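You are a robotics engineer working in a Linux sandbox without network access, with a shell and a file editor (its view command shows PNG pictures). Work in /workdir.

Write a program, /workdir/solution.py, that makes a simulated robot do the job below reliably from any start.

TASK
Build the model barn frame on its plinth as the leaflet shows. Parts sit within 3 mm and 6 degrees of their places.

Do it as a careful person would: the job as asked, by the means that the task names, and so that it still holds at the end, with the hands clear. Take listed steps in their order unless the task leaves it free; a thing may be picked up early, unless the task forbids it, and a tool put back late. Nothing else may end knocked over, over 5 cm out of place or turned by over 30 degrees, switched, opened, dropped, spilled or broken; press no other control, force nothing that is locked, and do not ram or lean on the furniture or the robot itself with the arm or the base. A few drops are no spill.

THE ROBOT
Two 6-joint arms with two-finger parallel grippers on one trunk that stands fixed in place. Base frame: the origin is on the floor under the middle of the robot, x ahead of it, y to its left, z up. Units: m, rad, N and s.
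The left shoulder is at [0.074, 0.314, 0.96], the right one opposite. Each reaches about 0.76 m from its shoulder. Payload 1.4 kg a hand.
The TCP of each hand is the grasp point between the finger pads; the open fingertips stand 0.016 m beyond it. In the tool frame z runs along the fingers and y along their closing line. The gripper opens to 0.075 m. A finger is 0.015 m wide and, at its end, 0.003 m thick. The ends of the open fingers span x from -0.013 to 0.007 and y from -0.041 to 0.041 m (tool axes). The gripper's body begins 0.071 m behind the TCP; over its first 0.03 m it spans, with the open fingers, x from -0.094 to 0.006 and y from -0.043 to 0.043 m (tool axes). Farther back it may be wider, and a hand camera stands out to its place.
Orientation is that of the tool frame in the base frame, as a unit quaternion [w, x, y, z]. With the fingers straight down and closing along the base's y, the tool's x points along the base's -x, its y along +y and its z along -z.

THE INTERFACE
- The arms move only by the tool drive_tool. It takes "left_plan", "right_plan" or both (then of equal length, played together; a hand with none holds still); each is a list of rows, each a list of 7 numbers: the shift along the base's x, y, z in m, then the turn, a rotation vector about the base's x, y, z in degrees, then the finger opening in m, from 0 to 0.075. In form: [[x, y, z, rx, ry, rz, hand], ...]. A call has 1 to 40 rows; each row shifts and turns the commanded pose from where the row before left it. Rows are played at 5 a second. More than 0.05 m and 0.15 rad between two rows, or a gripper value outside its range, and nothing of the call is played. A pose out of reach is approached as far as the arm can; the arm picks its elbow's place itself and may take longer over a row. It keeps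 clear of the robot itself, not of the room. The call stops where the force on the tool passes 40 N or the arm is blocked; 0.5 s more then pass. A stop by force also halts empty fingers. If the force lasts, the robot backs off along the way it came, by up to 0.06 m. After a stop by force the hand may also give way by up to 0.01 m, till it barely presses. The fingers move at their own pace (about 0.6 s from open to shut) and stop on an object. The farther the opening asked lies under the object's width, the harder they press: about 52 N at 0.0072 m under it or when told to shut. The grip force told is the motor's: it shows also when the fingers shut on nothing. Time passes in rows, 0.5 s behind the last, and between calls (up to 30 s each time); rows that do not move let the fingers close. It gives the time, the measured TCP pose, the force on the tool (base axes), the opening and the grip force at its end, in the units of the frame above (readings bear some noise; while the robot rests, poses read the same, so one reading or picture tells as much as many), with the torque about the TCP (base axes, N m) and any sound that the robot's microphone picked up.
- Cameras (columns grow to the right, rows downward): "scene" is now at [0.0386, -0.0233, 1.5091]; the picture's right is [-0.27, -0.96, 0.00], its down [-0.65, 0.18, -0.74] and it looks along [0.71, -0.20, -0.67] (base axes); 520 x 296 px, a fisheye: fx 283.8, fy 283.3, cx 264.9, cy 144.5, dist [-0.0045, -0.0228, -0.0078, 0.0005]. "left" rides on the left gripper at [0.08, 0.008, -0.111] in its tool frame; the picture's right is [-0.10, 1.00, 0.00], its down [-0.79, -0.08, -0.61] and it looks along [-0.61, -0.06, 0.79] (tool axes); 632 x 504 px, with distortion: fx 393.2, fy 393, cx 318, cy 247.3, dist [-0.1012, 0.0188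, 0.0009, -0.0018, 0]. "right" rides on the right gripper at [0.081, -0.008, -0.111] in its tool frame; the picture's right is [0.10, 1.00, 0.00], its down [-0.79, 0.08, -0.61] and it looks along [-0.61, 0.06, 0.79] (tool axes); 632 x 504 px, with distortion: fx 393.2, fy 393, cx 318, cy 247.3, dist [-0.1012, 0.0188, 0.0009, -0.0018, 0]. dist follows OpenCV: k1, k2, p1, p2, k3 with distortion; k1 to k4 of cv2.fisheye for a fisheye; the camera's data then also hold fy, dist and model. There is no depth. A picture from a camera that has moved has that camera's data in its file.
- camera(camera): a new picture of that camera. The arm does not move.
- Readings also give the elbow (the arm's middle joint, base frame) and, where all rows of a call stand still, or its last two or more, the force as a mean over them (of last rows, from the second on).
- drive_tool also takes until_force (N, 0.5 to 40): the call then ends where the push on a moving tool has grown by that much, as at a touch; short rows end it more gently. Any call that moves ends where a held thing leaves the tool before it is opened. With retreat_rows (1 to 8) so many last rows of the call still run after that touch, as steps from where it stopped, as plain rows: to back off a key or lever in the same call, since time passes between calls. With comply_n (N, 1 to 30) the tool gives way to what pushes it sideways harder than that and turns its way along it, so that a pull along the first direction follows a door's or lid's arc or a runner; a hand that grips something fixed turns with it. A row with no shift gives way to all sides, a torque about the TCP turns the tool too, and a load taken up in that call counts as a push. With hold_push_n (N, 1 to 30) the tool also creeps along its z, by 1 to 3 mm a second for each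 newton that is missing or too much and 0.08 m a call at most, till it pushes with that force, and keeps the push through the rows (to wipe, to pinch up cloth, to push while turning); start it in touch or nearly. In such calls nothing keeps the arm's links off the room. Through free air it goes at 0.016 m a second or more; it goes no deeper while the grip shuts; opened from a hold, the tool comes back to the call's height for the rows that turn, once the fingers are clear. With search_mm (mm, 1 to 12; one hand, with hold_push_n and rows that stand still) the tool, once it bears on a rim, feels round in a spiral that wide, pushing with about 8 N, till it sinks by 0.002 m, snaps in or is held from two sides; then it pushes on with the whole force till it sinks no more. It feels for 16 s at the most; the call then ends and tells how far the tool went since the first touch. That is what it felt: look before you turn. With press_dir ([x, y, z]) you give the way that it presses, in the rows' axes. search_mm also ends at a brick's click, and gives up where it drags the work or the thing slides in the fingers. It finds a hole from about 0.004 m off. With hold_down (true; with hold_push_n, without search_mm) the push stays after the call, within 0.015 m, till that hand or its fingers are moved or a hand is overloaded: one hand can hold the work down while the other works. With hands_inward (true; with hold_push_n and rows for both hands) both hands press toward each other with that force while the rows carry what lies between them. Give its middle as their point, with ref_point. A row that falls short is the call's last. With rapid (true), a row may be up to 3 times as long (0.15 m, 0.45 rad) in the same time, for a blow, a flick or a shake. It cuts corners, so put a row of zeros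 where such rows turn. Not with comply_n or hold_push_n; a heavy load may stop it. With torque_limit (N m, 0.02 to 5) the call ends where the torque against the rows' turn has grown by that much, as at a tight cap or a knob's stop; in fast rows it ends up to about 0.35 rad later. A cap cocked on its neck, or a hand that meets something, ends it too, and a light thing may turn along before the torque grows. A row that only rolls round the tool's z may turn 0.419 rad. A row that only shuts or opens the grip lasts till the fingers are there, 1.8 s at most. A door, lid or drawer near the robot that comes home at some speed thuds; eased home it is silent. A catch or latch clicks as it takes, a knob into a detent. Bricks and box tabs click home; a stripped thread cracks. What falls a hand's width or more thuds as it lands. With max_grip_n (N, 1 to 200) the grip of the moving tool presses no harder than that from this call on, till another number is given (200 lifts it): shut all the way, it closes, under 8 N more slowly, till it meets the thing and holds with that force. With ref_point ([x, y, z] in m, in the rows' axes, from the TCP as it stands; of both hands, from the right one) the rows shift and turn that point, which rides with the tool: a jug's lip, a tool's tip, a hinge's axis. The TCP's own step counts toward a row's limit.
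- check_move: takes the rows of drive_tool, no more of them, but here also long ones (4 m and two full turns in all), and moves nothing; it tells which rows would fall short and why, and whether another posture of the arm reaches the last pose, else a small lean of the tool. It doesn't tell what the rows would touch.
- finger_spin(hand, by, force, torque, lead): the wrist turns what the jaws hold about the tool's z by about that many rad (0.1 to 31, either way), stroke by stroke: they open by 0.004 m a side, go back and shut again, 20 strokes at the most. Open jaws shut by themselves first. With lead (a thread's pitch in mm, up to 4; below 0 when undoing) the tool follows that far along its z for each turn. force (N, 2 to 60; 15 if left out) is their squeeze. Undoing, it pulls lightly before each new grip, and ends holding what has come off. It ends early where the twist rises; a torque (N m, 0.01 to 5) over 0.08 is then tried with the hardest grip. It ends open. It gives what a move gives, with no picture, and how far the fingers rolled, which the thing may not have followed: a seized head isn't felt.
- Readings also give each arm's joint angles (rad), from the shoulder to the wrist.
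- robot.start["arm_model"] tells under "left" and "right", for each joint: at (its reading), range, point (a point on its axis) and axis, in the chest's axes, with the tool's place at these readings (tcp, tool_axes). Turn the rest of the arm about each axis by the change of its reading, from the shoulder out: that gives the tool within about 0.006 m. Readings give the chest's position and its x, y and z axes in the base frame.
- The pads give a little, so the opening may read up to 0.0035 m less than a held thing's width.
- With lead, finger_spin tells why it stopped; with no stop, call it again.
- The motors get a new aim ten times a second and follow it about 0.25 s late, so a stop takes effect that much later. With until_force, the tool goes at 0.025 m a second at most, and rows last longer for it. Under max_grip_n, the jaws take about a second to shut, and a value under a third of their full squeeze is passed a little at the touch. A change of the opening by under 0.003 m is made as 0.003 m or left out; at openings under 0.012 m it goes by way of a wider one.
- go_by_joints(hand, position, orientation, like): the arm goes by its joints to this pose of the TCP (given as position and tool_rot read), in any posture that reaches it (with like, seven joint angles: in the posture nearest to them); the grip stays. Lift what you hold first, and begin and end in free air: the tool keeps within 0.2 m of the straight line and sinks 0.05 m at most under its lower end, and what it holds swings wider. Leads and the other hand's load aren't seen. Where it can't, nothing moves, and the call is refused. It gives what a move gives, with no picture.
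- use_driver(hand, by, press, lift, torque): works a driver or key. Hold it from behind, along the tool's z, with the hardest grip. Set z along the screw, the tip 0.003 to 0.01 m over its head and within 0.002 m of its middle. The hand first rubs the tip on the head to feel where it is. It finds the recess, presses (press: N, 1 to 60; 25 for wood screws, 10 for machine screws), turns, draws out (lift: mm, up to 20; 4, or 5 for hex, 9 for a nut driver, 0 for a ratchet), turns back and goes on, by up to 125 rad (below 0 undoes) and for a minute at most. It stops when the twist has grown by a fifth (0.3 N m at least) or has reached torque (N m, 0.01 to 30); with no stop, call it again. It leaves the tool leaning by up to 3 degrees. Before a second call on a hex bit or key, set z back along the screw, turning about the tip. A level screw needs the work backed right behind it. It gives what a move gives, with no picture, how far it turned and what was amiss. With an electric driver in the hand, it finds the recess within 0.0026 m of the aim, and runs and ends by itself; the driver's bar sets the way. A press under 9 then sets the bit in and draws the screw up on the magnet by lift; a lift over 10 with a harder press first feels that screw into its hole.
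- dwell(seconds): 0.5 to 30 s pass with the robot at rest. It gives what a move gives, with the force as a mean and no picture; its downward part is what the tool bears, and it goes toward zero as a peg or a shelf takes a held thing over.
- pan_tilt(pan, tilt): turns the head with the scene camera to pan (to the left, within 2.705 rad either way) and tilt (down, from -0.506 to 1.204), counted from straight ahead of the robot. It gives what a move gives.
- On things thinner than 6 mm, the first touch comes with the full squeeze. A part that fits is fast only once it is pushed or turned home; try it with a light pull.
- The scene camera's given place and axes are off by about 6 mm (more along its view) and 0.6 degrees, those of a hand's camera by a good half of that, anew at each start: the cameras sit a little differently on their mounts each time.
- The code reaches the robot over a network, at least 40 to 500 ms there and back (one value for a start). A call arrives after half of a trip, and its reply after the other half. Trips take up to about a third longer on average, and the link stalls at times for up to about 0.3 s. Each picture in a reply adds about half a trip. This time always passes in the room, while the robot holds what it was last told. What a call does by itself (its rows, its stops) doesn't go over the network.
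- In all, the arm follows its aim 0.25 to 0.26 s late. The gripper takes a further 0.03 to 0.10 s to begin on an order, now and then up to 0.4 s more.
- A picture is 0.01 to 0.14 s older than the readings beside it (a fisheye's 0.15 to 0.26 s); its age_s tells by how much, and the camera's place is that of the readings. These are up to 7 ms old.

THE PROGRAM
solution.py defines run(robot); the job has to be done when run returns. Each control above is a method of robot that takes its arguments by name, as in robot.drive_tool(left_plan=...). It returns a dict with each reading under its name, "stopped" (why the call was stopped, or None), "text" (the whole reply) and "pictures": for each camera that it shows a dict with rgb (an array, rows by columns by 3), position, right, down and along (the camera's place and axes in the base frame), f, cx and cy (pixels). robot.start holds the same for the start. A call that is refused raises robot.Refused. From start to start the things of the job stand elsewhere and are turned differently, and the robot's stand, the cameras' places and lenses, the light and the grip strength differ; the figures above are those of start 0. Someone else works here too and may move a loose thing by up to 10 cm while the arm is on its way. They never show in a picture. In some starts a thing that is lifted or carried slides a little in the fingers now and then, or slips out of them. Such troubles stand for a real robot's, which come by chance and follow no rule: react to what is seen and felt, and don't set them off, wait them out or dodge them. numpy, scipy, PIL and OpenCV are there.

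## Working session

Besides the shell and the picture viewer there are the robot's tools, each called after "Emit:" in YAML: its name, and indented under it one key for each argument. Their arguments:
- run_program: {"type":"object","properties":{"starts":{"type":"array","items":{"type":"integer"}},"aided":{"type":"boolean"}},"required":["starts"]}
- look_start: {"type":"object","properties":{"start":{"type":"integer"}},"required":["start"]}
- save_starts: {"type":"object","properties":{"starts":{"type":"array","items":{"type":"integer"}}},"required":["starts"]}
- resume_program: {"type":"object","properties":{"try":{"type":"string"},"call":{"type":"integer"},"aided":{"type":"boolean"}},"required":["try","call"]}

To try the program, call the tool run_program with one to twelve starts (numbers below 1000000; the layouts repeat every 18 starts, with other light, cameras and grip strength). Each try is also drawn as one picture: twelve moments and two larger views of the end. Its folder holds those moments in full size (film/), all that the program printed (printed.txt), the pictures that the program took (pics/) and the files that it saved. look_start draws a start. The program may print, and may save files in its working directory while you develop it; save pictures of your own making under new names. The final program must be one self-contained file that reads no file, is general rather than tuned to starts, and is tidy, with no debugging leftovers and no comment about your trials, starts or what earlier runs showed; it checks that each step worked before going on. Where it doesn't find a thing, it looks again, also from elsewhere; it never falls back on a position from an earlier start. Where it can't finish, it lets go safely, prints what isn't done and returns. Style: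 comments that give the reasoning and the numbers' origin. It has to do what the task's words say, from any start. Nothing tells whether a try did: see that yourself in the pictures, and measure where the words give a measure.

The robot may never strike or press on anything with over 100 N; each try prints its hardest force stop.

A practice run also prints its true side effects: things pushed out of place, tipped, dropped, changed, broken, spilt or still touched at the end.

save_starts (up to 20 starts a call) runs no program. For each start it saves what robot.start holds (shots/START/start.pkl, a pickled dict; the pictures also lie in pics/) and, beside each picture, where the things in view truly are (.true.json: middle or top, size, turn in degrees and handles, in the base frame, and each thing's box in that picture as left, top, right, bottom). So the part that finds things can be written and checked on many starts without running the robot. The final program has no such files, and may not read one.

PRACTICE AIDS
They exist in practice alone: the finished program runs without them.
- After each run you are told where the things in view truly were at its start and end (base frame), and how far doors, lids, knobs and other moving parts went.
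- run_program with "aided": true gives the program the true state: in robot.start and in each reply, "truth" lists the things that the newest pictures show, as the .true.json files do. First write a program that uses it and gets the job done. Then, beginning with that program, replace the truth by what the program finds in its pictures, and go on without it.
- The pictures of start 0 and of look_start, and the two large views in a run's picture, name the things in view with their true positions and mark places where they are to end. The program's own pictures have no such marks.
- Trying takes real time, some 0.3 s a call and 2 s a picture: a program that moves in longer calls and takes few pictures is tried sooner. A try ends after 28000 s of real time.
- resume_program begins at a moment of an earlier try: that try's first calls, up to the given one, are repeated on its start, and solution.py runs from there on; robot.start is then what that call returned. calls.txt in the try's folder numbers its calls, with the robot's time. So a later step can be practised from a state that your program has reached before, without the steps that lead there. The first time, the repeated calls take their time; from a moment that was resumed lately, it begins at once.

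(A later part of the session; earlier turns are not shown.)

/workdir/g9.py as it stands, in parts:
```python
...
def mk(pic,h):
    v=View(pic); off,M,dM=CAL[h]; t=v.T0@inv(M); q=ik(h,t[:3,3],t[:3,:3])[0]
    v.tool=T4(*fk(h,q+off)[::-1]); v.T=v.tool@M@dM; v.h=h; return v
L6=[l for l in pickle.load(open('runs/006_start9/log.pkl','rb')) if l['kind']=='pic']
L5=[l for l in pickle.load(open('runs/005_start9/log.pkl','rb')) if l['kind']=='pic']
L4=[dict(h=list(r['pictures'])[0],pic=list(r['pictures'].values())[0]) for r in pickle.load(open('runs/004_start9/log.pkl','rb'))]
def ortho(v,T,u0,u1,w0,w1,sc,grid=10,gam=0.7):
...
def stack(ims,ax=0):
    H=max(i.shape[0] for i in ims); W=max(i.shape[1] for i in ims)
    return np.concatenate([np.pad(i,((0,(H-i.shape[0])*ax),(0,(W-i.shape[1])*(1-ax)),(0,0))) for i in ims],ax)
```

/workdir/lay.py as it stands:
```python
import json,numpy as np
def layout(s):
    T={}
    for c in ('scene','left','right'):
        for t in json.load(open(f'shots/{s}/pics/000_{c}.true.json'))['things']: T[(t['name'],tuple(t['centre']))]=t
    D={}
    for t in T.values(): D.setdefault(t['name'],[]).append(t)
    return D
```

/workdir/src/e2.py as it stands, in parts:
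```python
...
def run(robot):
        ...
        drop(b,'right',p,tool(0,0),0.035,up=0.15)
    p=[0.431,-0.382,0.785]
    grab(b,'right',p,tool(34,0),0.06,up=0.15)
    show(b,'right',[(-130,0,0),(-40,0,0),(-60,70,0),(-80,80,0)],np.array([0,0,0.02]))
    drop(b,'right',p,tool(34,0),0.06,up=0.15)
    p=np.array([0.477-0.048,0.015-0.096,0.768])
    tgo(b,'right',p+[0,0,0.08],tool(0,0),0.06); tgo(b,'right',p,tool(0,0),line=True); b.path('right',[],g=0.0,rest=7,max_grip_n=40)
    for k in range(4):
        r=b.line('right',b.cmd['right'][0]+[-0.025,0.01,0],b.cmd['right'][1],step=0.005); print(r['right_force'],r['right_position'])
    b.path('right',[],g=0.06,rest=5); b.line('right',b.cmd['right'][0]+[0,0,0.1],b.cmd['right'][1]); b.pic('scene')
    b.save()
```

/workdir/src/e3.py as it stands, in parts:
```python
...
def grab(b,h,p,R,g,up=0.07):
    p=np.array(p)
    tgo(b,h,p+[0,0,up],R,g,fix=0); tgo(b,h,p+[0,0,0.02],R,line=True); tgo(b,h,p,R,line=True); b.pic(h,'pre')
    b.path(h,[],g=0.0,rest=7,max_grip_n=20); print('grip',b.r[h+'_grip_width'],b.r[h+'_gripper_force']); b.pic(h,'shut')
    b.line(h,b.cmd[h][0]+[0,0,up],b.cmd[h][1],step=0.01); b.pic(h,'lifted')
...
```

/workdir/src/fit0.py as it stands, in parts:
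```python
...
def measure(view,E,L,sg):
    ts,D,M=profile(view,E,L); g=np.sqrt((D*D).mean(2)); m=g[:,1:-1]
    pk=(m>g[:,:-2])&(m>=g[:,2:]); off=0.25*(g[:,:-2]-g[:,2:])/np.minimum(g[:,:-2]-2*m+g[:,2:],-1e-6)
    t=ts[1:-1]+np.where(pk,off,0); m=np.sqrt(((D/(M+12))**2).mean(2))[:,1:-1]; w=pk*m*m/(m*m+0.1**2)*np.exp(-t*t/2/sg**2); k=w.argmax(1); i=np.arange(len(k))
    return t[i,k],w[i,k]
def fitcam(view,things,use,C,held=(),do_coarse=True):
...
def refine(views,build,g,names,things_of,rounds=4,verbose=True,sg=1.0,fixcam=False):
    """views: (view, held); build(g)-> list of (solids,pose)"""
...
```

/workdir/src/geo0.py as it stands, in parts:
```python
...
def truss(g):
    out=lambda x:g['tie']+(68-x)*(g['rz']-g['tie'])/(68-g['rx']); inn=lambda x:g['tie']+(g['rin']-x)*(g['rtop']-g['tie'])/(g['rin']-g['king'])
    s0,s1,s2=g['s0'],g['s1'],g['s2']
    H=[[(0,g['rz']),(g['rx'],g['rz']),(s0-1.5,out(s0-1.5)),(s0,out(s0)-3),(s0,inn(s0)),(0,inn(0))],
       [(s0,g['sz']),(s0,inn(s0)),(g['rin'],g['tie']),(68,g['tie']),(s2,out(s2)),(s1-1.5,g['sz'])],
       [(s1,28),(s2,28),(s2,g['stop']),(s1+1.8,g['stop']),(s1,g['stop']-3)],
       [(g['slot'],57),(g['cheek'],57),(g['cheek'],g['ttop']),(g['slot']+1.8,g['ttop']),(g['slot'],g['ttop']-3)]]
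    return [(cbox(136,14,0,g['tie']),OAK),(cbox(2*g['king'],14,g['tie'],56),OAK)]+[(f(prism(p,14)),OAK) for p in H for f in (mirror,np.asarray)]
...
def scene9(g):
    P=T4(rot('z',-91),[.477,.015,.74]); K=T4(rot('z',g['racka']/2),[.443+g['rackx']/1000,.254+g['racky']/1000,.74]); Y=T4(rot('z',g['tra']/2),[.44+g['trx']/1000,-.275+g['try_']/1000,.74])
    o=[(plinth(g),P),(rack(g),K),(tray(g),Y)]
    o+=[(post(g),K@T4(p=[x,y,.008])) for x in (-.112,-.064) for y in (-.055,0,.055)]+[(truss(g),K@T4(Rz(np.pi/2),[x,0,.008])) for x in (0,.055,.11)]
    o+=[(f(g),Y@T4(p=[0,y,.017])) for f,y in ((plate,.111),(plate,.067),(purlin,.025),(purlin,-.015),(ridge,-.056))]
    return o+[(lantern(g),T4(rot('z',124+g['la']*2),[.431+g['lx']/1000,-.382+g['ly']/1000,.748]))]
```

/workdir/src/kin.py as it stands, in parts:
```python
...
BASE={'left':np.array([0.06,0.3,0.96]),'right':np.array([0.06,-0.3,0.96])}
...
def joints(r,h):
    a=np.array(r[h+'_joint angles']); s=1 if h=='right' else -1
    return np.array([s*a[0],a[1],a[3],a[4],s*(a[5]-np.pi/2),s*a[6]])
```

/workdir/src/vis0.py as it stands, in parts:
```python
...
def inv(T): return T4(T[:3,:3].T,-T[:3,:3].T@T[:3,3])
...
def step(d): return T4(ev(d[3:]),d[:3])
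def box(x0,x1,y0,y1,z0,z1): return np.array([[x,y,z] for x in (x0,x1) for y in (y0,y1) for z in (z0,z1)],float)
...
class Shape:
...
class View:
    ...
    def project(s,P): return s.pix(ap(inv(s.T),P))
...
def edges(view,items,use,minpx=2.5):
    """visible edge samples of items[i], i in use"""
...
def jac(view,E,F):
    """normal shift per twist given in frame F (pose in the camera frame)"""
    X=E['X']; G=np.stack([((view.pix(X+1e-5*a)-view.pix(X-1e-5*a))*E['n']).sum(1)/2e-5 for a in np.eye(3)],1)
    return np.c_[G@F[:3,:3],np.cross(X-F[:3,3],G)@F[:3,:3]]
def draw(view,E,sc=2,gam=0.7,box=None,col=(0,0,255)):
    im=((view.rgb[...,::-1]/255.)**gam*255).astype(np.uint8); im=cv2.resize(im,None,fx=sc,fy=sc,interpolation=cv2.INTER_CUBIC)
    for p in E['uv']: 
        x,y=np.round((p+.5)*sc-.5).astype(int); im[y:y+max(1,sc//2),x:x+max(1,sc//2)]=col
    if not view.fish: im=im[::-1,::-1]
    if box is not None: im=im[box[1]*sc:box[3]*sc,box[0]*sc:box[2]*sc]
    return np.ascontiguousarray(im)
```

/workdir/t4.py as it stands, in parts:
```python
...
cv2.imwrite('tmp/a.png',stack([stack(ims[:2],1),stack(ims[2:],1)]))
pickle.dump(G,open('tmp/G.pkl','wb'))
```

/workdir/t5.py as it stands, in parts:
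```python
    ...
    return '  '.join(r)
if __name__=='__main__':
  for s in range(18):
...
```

View /workdir/tmp/a.png

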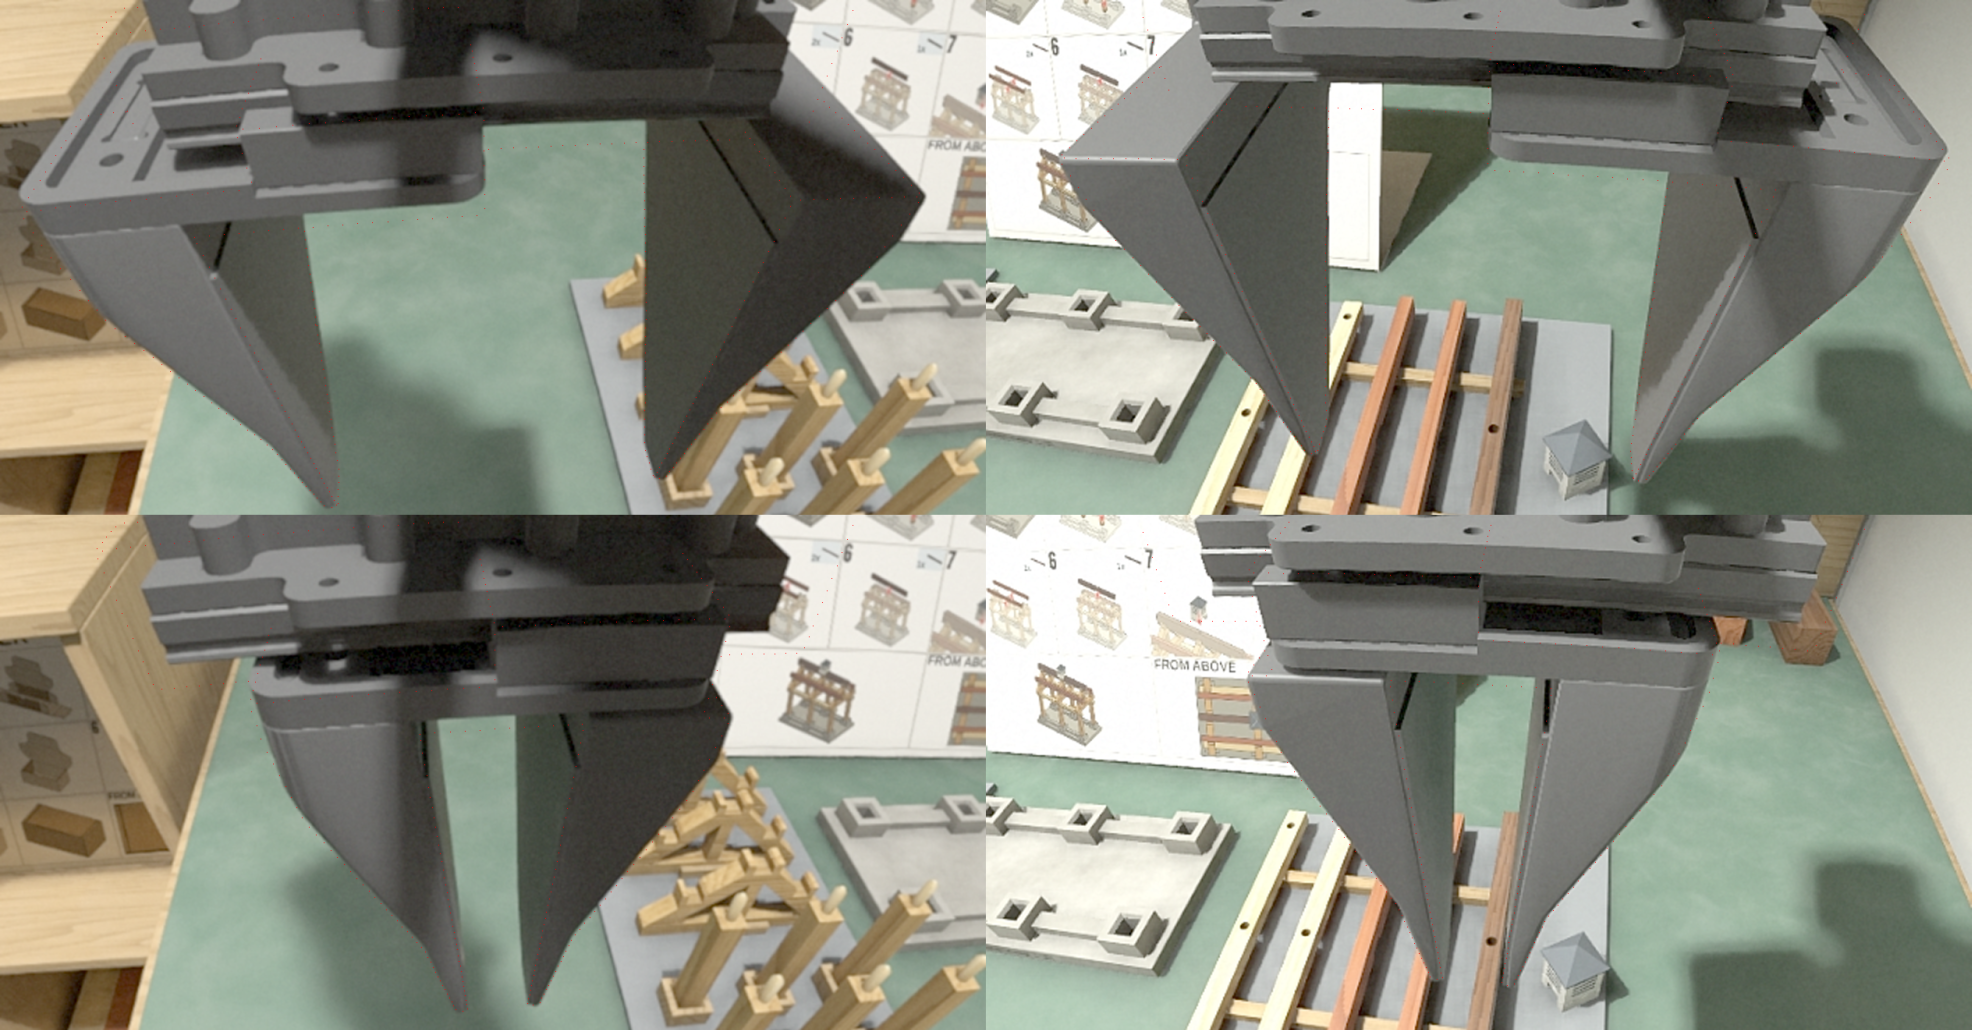

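```bash
cd /workdir; cat > t8.py <<'E'
exec(open('g9.py').read())
F=dict(zt=16.5,xf=5.2,xb0=-4.,t0=2.7,sl=5.6,zk=-10.,xb1=-29.,t1=8.,xb2=-66.,zk2=-46.,t2=23.,t3=25.3,zb=-60.5,xb3=-85.,pz=-60.5,py=-35.,pz2=-67.,ry=57.,rz=-54.,rx=-35.,by=-5.8,xf2=5.,y0=0.,t2a=20.,t3a=25.,zka=-10.,t1a=8.)
def finger(g,a=''):
    inn=lambda z:g['y0']+(g['zt']-z)*g['sl']/100
    def sec(z,xb,t,xf): return [[x,y,z] for x,y in ((xf,inn(z)),(xb,inn(z)),(xf,t),(xb,t))]
    A=sec(g['zt'],g['xb0'],g['t0'],g['xf']);b=sec(g['zk'],g['xb1'],g['t1'+a],g['xf']);c=sec(g['zk2'],g['xb2'],g['t2'+a],g['xf2']);d=sec(g['zb'],g['xb3'],g['t3'+a],g['xf2'])
    return [np.array(A+b),np.array(b+c),np.array(c+d)]
def hand(g,w,h):
    S=[(P+[0,w*500,0])*[1,s,1] for s,a in ((1,'a'),(-1,'')) for P in finger(g,a) ]
    S+=[(box(-20,g['xf2'],g['py'],g['t3'],g['pz2'],g['pz'])+[0,w*500,0])*[1,-1,1],(box(-20,g['xf2'],g['py'],g['by'],-75,g['pz2'])+[0,w*500,0])*[1,-1,1],box(g['rx'],-28,-g['ry'],g['ry'],-80,g['rz'])]
    return [(P*[1,1 if h=='right' else -1,1],GRIP) for P in S]
def sil(v,M,sh):
    E=edges(v,[(sh,inv(M))],[0],1.5); k=(E['wa']!=E['wb'])&(E['uv'][:,1]<503-45); return {a:x[k] for a,x in E.items()}
if __name__=='__main__':
    V=[]
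    for i in list(range(10))+[11,19,25,31,37,43]:
        l=L6[i]; h=l['h']; v=mk(l['pic'],h); V.append((v,h,l['r'][h+'_grip_width']))
    M={h:inv(v.tool)@v.T for v,h,w in V}; D={h:np.zeros(6) for h in BASE}
    names='zt xb0 t0 sl zk xb1 t1 t1a xb2 t2 t2a zk2 t3 t3a pz py ry rz y0 xf'.split(); n=len(names); F0=dict(F)
    for sg in (3,2,2,1,1,1,1):
        H=np.diag(np.r_[np.ones(n)*1,[1/.0004**2]*3,[1/.002**2]*3,[1/.0004**2]*3,[1/.002**2]*3])*10; b=-H@np.r_[[F[k]-F0[k] for k in names],D['left'],D['right']]; tot=[]
        for v,h,w in V:
            sh=Shape(hand(F,w,h),0.001); Mh=inv(step(D[h]))@M[h]; E=sil(v,Mh,sh); t,wt=measure(v,E,6,sg); wt=wt/(1+(t/sg)**2)
            J=jac(v,E,inv(Mh)); A=np.zeros((len(t),n+12)); o=n+6*(h=='right'); A[:,o:o+6]=J; ix=E['idx']
            for j,k in enumerate(names):
                g=dict(F); g[k]+=.01; d=(np.vstack([p for p,_ in hand(g,w,h)])/1000-sh.V)/.01
                A[:,j]=((d[sh.ia[ix]]*(1-sh.fr[ix])+d[sh.ib[ix]]*sh.fr[ix])*J[:,:3]).sum(1)
            H+=A.T@(A*wt[:,None]); b+=A.T@(wt*t); tot.append((wt.mean(),np.sqrt((wt*t*t).sum()/wt.sum())))
        d=np.linalg.solve(H,b)
        for k,x in zip(names,d): F[k]+=x
        D['left']+=d[n:n+6]; D['right']+=d[n+6:]
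        print(np.mean(tot,0).round(2))
    print({k:round(float(x),1) for k,x in F.items()},{h:(x*1000).round(1) for h,x in D.items()}); pickle.dump(F,open('tmp/F.pkl','wb'))
    ims=[]
    for i in (0,1,6,7):
        v,h,w=V[i]; E=sil(v,inv(step(D[h]))@M[h],Shape(hand(F,w,h),0.001))
        ims.append(draw(v,E,4,0.55,(0,0,632,330)))
    cv2.imwrite('tmp/a.png',cv2.resize(np.vstack([np.hstack(ims[:2]),np.hstack(ims[2:])]),None,fx=.39,fy=.39,interpolation=cv2.INTER_AREA))
E
sed -i 's/im\[y:y+max(1,sc\/\/2),x:x+max(1,sc\/\/2)\]=col/im[max(0,y-sc\/\/2):y+sc-sc\/\/2,max(0,x-sc\/\/2):x+sc-sc\/\/2]=col/' src/vis0.py; python t8.py
```

```text
[0.51 1.44]
[0.55 0.79]
[0.58 0.76]
[0.48 0.44]
[0.49 0.43]
[0.5  0.41]
[0.5  0.41]
{'zt': 16.2, 'xf': 5.4, 'xb0': -4.8, 't0': 3.0, 'sl': 5.3, 'zk': -10.1, 'xb1': -30.3, 't1': 7.5, 'xb2': -64.6, 'zk2': -47.1, 't2': 23.2, 't3': 24.6, 'zb': -60.5, 'xb3': -85.0, 'pz': -60.1, 'py': -34.7, 'pz2': -67.0, 'ry': 57.1, 'rz': -54.0, 'rx': -35.0, 'by': -5.8, 'xf2': 5.0, 'y0': -0.5, 't2a': 23.1, 't3a': 25.1, 'zka': -10.0, 't1a': 7.4} {'left': array([ 0.2, -0. , -0.6, -0.7, -0.8,  1.1]), 'right': array([ 0.2, -0.2, -0.1,  1.5, -0. , -0.6])}
```

View /workdir/tmp/a.png

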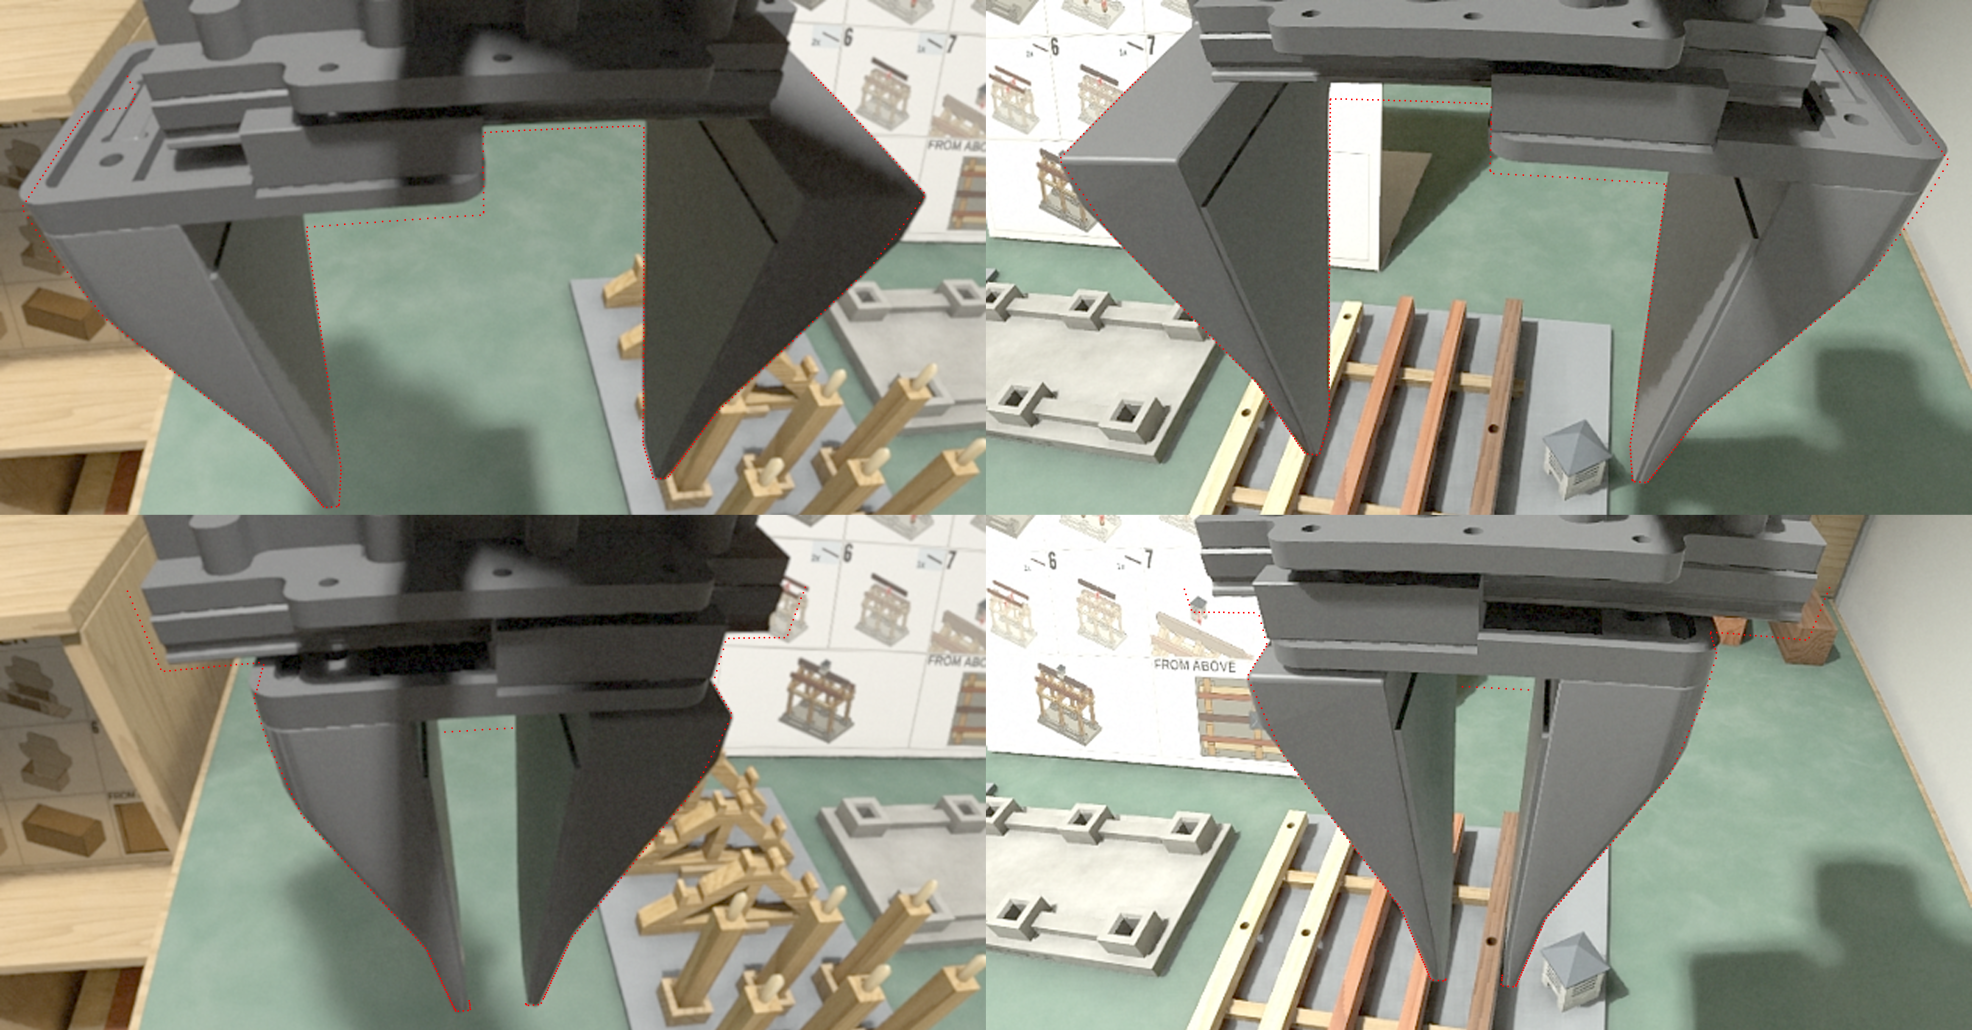

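```bash
cd /workdir; sed -i "s/pz=-60.5,py=-35.,pz2=-67.,ry=57.,rz=-54.,rx=-35./pz=-62.4,py=-35.,pz2=-67.,ry=46.,rz=-62.,rx=-17./; s/box(g\['rx'\],-28,/box(g['rx'],-12,/; s/box(-20,g\['xf2'\]/box(-10,g['xf2']/g; s/ry rz y0/ry rz rx y0/; s/<503-45/<503-40/" t8.py; python t8.py
```

```text
[0.56 1.39]
[0.62 0.74]
[0.64 0.71]
[0.53 0.43]
[0.54 0.42]
[0.56 0.4 ]
[0.56 0.4 ]
{'zt': 16.2, 'xf': 5.4, 'xb0': -4.8, 't0': 3.0, 'sl': 5.4, 'zk': -10.0, 'xb1': -30.3, 't1': 7.5, 'xb2': -64.5, 'zk2': -46.9, 't2': 23.1, 't3': 25.0, 'zb': -60.5, 'xb3': -85.0, 'pz': -62.0, 'py': -34.7, 'pz2': -67.0, 'ry': 46.0, 'rz': -61.6, 'rx': -17.0, 'by': -5.8, 'xf2': 5.0, 'y0': -0.5, 't2a': 23.0, 't3a': 25.1, 'zka': -10.0, 't1a': 7.4} {'left': array([ 0.2, -0. , -0.7, -1.1, -0.6,  1.1]), 'right': array([ 0.2, -0.2, -0.1,  1.3, -0.5, -0.4])}
```

View /workdir/tmp/a.png

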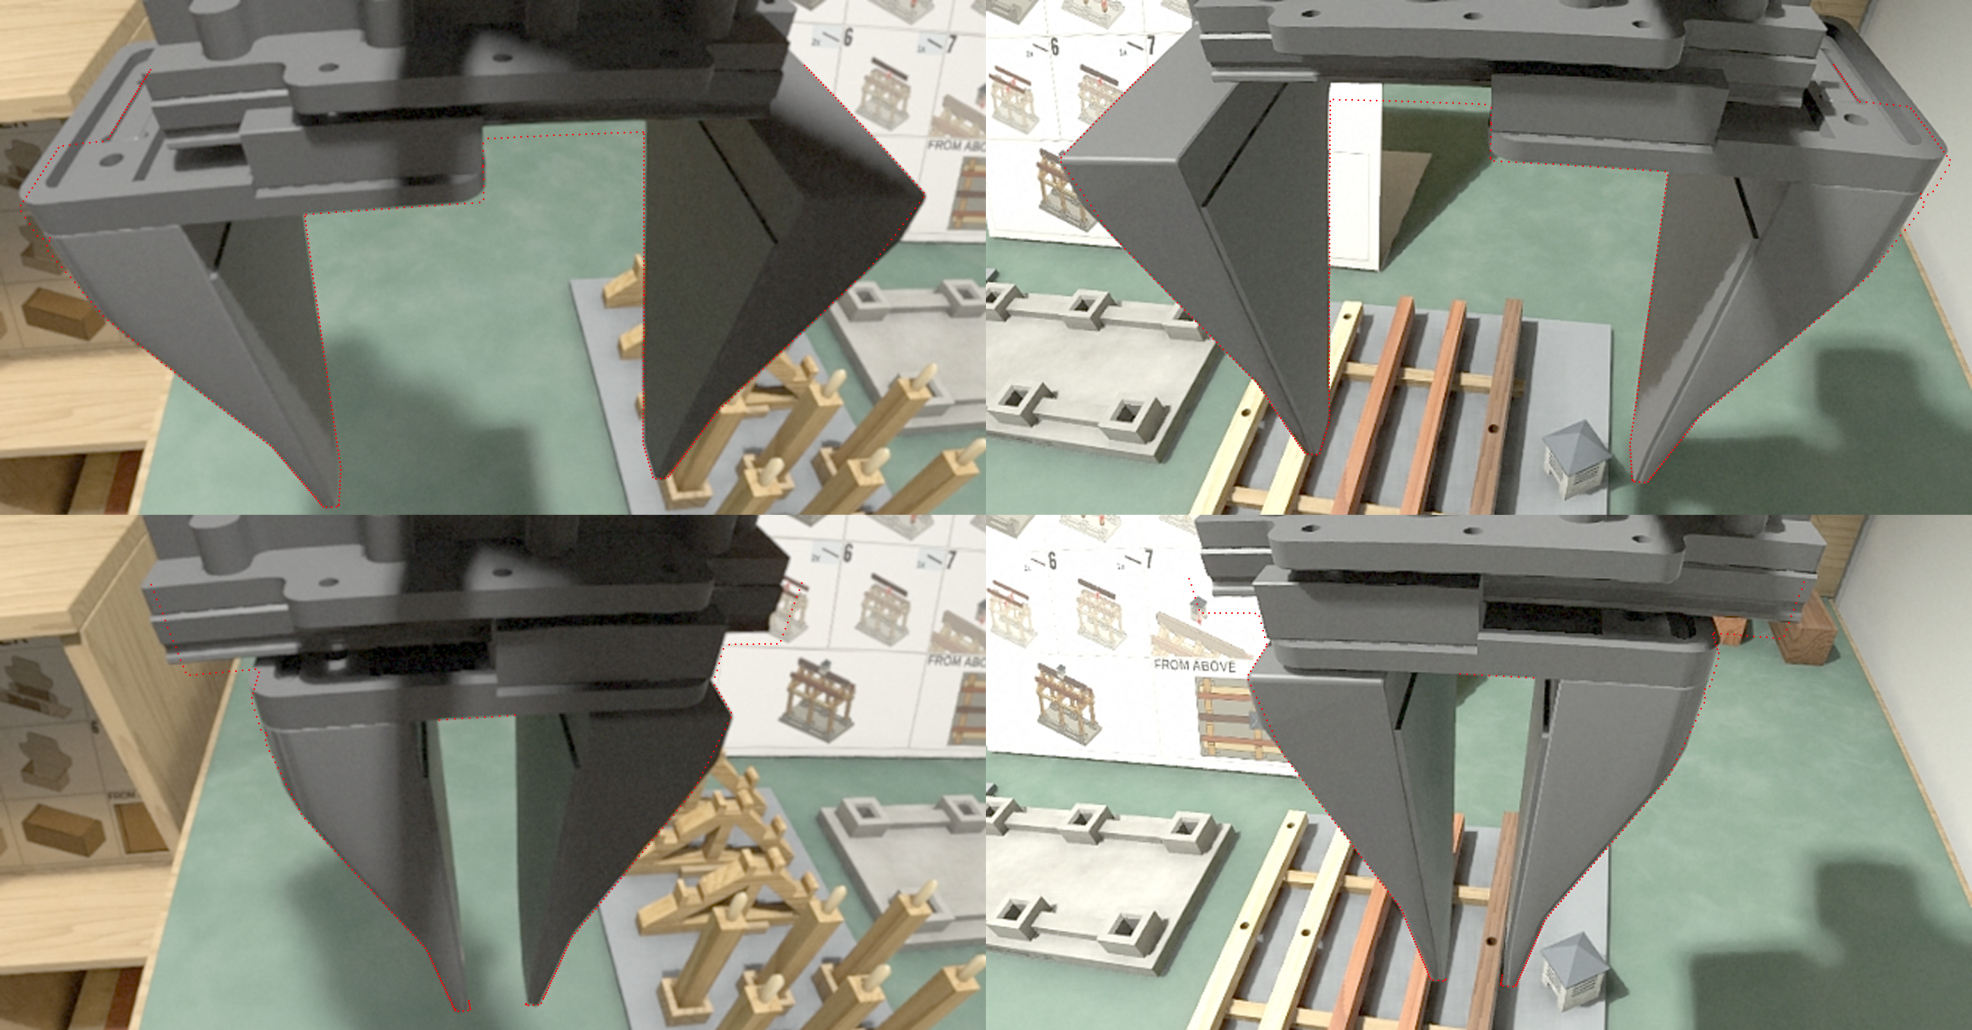

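```bash
cd /workdir
df -h . | tail -1; cat > t9.py <<'E'
exec(open('g9.py').read())
from lay import layout
ims=[]
for s in range(18):
    st=pickle.load(open(f'shots/{s}/start.pkl','rb')); v=View(st['pictures']['scene'])
    print(s,st['chest position'],st['head pan, tilt'],st['left_position'],st['right_position'],st['left_tool_rot'],np.degrees(joints(st,'left')).round(),np.degrees(joints(st,'right')).round())
    X,Y=np.meshgrid(np.arange(1.1,0.05,-0.003),np.arange(0.95,-0.85,-0.003),indexing='ij'); uv=v.project(np.stack([X,Y,0*X+.74],-1)).astype(np.float32)
    im=cv2.remap(v.rgb[...,::-1],uv[...,0],uv[...,1],1)
    for x in np.arange(.1,1.1,.1):
        for y in np.arange(-.8,.95,.1): cv2.drawMarker(im,(int((.95-y)/.003),int((1.1-x)/.003)),(0,0,255) if abs(y)>.01 and abs(x-.5)>.01 else (255,0,0),0,4)
    cv2.putText(im,str(s),(4,20),0,.7,(0,255,255),2); ims.append(im)
cv2.imwrite('tmp/a.png',np.vstack([np.hstack(ims[i:i+3]) for i in range(0,18,3)]))
E
python t9.py
```

```text
/dev/vda        252G  1.7G   80G   3% /
0 [0.0001, -0.0001, 0.96] [-0.269, 0.737] [0.2241, 0.5022, 0.997] [0.3191, -0.0868, 0.959] [-0.002, -0.005, 1.0, 0.005] [44.  4. 97. 79. -1. 43.] [35. 22. 83. 75. -1. 34.]
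1 [-0.0001, 0.0002, 0.9599] [0.052, 0.792] [0.2882, 0.1687, 0.9903] [0.3093, -0.1242, 0.96] [0.001, 0.004, 1.0, 0.003] [-26.   7.  95.  78.  -0. -25.] [31. 15. 92. 73.  0. 30.]
2 [0.0001, 0.0001, 0.9602] [0.449, 1.119] [0.2267, 0.4997, 1.0182] [0.2894, -0.4184, 0.9972] [-0.002, -0.004, 1.0, 0.003] [43.  4. 91. 84. -1. 43.] [-23.   6.  94.  80.   1. -23.]
3 [0.0001, -0.0, 0.9601] [0.04, 0.899] [0.2596, 0.4695, 0.9567] [0.2653, -0.4578, 0.9568] [-0.008, -0.006, 1.0, 0.0] [ 35.   6. 103.  71.  -0.  34.] [-32.   6. 104.  71.   0. -32.]
4 [-0.0002, 0.0001, 0.9602] [-0.03, 0.738] [0.2303, 0.6026, 0.9595] [0.3043, -0.381, 0.9549] [0.0, -0.006, 1.0, 0.007] [54. 21. 84. 74. -0. 54.] [-16.   7. 103.  71.   0. -15.]
5 [-0.0001, 0.0, 0.9599] [-0.016, 1.201] [0.2603, 0.4673, 0.9562] [0.257, -0.0835, 1.012] [-0.003, -0.004, 1.0, 0.001] [ 34.   6. 104.  70.  -0.  34.] [42. 12. 84. 84. -1. 41.]
6 [0.0, -0.0001, 0.96] [0.068, 1.201] [0.2753, 0.4435, 0.9875] [0.249, -0.4805, 1.0076] [-0.005, -0.004, 1.0, 0.003] [29.  6. 97. 78. -1. 28.] [-38.   5.  93.  82.   0. -37.]
7 [0.0, -0.0001, 0.9599] [-0.513, 1.201] [0.2593, 0.4638, 0.9559] [0.2652, -0.463, 0.9556] [-0.008, -0.004, 1.0, 0.0] [ 34.   6. 104.  71.  -1.  33.] [-33.   6. 104.  70.   1. -32.]
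8 [0.0001, 0.0001, 0.9599] [-0.091, 1.201] [0.3218, 0.2787, 1.0189] [0.295, -0.4078, 0.9537] [0.003, 0.003, 1.0, 0.004] [-4.  8. 87. 85. -1. -4.] [-21.   7. 103.  71.   1. -20.]
9 [-0.0, 0.0001, 0.9601] [-0.375, 1.201] [0.2598, 0.4656, 0.9566] [0.3076, -0.1234, 0.9596] [-0.004, -0.004, 1.0, 0.0] [ 34.   6. 104.  71.  -0.  34.] [31. 15. 92. 73. -1. 30.]
10 [0.0, 0.0002, 0.9598] [0.091, 0.555] [0.2626, 0.4666, 1.0157] [0.2663, -0.4611, 0.9564] [0.0, -0.006, 1.0, 0.001] [34.  6. 90. 84. -0. 33.] [-33.   6. 104.  70.   0. -32.]
11 [0.0, 0.0001, 0.96] [0.29, 0.799] [0.2766, 0.1865, 1.011] [0.3208, -0.0786, 0.9595] [-0.003, 0.003, 1.0, -0.004] [-23.   3.  94.  83.   1. -23.] [36. 23. 81. 76. -1. 35.]
12 [0.0001, 0.0001, 0.9599] [-0.229, 0.709] [0.2583, 0.4649, 1.0041] [0.3082, -0.1252, 0.9589] [-0.009, -0.006, 1.0, -0.001] [34.  6. 93. 82. -0. 33.] [31. 15. 92. 72. -0. 30.]
13 [0.0002, -0.0, 0.9598] [-0.182, 1.082] [0.3188, 0.2341, 0.9582] [0.2654, -0.0664, 0.9875] [-0.001, 0.003, 1.0, 0.004] [-12.   9. 100.  71.  -0. -12.] [44. 16. 85. 79.  1. 43.]
14 [-0.0, 0.0001, 0.96] [0.621, 1.201] [0.2177, 0.5119, 1.0036] [0.2653, -0.0549, 0.9588] [-0.001, -0.004, 1.0, 0.003] [46.  5. 95. 81. -0. 46.] [45. 17. 89. 73.  0. 44.]
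15 [-0.0, -0.0, 0.9601] [-0.229, 0.82] [0.2435, 0.488, 0.957] [0.2807, -0.4383, 1.0106] [-0.003, -0.005, 1.0, 0.001] [ 39.   6. 104.  71.  -0.  39.] [-27.   6.  91.  83.   1. -27.]
16 [-0.0, -0.0, 0.96] [0.639, 1.1] [0.1894, 0.5217, 0.9584] [0.306, -0.382, 0.9823] [-0.002, -0.006, 1.0, 0.006] [ 52.   2. 107.  70.  -1.  51.] [-16.   7.  97.  77.   0. -15.]
17 [0.0001, -0.0, 0.9601] [0.436, 1.126] [0.3194, 0.2341, 0.98] [0.2977, -0.4018, 0.958] [0.001, 0.003, 1.0, 0.002] [-12.   8.  96.  76.  -0. -12.] [-20.   7. 102.  71.   1. -19.]
```

View /workdir/tmp/a.png

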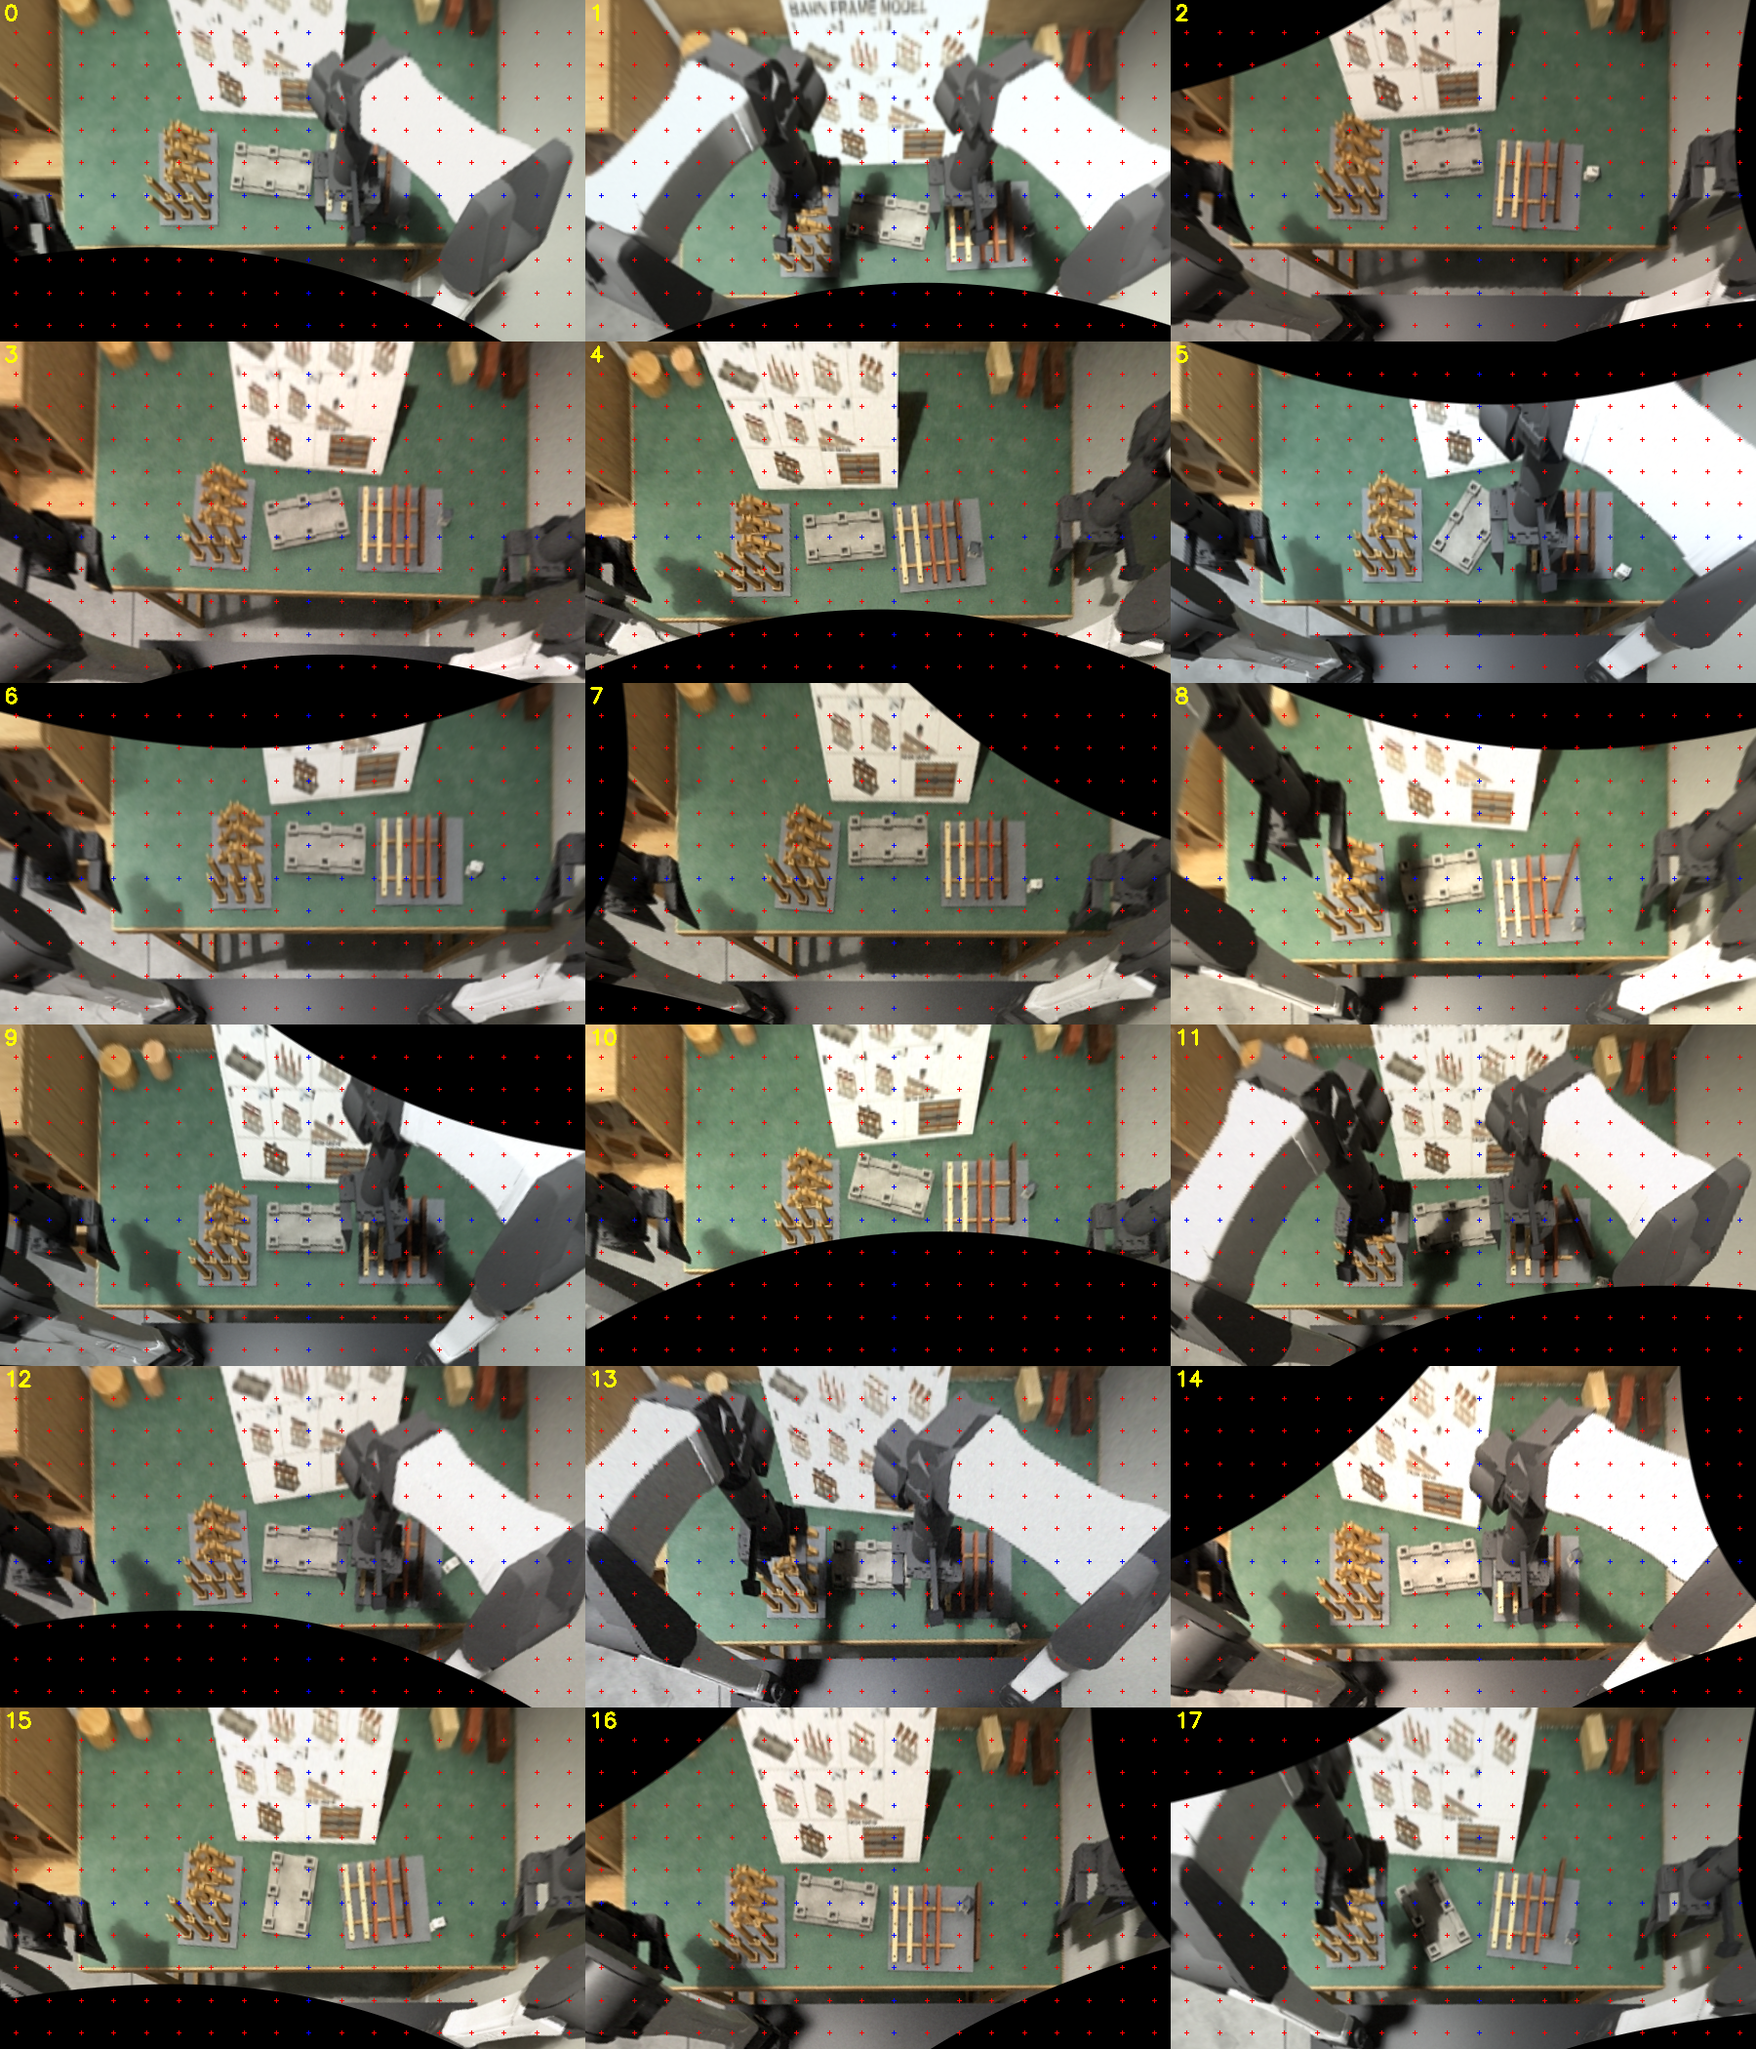

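```bash
cd /workdir
cat t4.py | head -30; cat > t10.py <<'E'
exec(open('t8.py').read().split("if __name__")[0])
g=pickle.load(open('tmp/G.pkl','rb')); F=pickle.load(open('tmp/F.pkl','rb'))
def views(L,idx,use):
    out=[]
    for i in idx:
        l=L[i]; v=mk(l['pic'],l['h']); w=l['r'][l['h']+'_grip_width'] if 'r' in l else .075
        held=[(Shape(hand(F,w,l['h'])),inv(v.T)@v.tool)]
        E,r,w,s=fitcam(v,[(Shape(s),T) for s,T in scene9(g)],use,CC,held); out.append((v,held,use))
    return out
V=views(L4,[4,5,6,7,8,9,11,12],[2,12,13,14,15,16])+views(L6,[1,5,9],[0,2,12,13,14,15,16])
g['be0']=-68
refine(V,scene9,g,'tl tw ty0 be0 be1 trx try_ tra'.split(),None,5,sg=1.5)
ims=[]
for v,held,use in (V[0],V[1],V[7],V[8]):
    ims.append(draw(v,edges(v,[(Shape(s),inv(v.T)@T) for s,T in scene9(g)]+held,use),2,.7,(0,150,632,504)))
cv2.imwrite('tmp/a.png',cv2.resize(np.vstack([np.hstack(ims[:2]),np.hstack(ims[2:])]),None,fx=.78,fy=.78,interpolation=cv2.INTER_AREA))
V=views(L4,[13,14,15,16],[1,9,10,11])
for k in (9,10,11):
    g2=dict(g)
    refine(V,lambda q:[(truss(q) if i==k else s,T) for i,(s,T) in enumerate(scene9(g))],g2,'sz rz stop'.split(),None,2)
E
python t10.py
```

```text
exec(open('g9.py').read())
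th=[(Shape(s),T) for s,T in scene9(G)]; use=list(range(len(th))); views=[]
for l in L4+L5[::3]+[L6[i] for i in (0,1,10,11)]:
    v=mk(l['pic'],l['h']); held=[(Shape(fingers(0.075)),inv(v.T)@v.tool)]; T=v.T
    E,t,w,s=fitcam(v,th,use,CC/9,held); del v.rid; D=inv(T)@v.T
    print(l['h'],round(s,2),w.mean().round(2),(D[:3,3]*1000).round(1),np.degrees(rv(D[:3,:3])).round(2))
    views.append((v,held,use))
names=[k for k in G if k not in('px','py','ptop','ttop','bt','tt')]
refine(views,scene9,G,names,None,rounds=3,verbose=False,sg=2)
refine(views,scene9,G,names,None,rounds=4,verbose=False,sg=1)
refine(views,scene9,G,names,None,rounds=1,sg=.8)
th=[(Shape(s),T) for s,T in scene9(G)]; ims=[]
for i in (4,11,12,-2):
    v,held,_=views[i]; E,t,w,s=fitcam(v,th,use,CC,held,False); ims.append(draw(v,E,2,box=(80,190,560,504)))
cv2.imwrite('tmp/a.png',stack([stack(ims[:2],1),stack(ims[2:],1)]))
pickle.dump(G,open('tmp/G.pkl','wb'))
[0.803 0.334] {'tl': 259.5, 'tw': 262.32, 'ty0': -1.31, 'be0': -68.02, 'be1': 123.89, 'trx': -1.64, 'try_': 0.4, 'tra': -0.54}
[0.817 0.318] {'tl': 259.5, 'tw': 261.39, 'ty0': -1.61, 'be0': -68.1, 'be1': 123.88, 'trx': -1.65, 'try_': 0.38, 'tra': -0.53}
[0.819 0.314] {'tl': 259.5, 'tw': 261.69, 'ty0': -1.39, 'be0': -68.3, 'be1': 123.87, 'trx': -1.65, 'try_': 0.37, 'tra': -0.53}
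[0.819 0.315] {'tl': 259.49, 'tw': 261.36, 'ty0': -1.54, 'be0': -68.68, 'be1': 123.86, 'trx': -1.65, 'try_': 0.38, 'tra': -0.53}
[0.82  0.315] {'tl': 259.49, 'tw': 261.65, 'ty0': -1.38, 'be0': -69.3, 'be1': 123.85, 'trx': -1.65, 'try_': 0.37, 'tra': -0.53}
[0.636 0.322] {'sz': 34.01, 'rz': 60.3, 'stop': 42.81}
[0.636 0.321] {'sz': 34.02, 'rz': 60.31, 'stop': 42.81}
[0.636 0.322] {'sz': 34.01, 'rz': 60.37, 'stop': 42.85}
[0.636 0.321] {'sz': 34.01, 'rz': 60.36, 'stop': 42.86}
[0.636 0.322] {'sz': 34.06, 'rz': 60.4, 'stop': 42.81}
[0.638 0.319] {'sz': 34.07, 'rz': 60.43, 'stop': 42.81}
```

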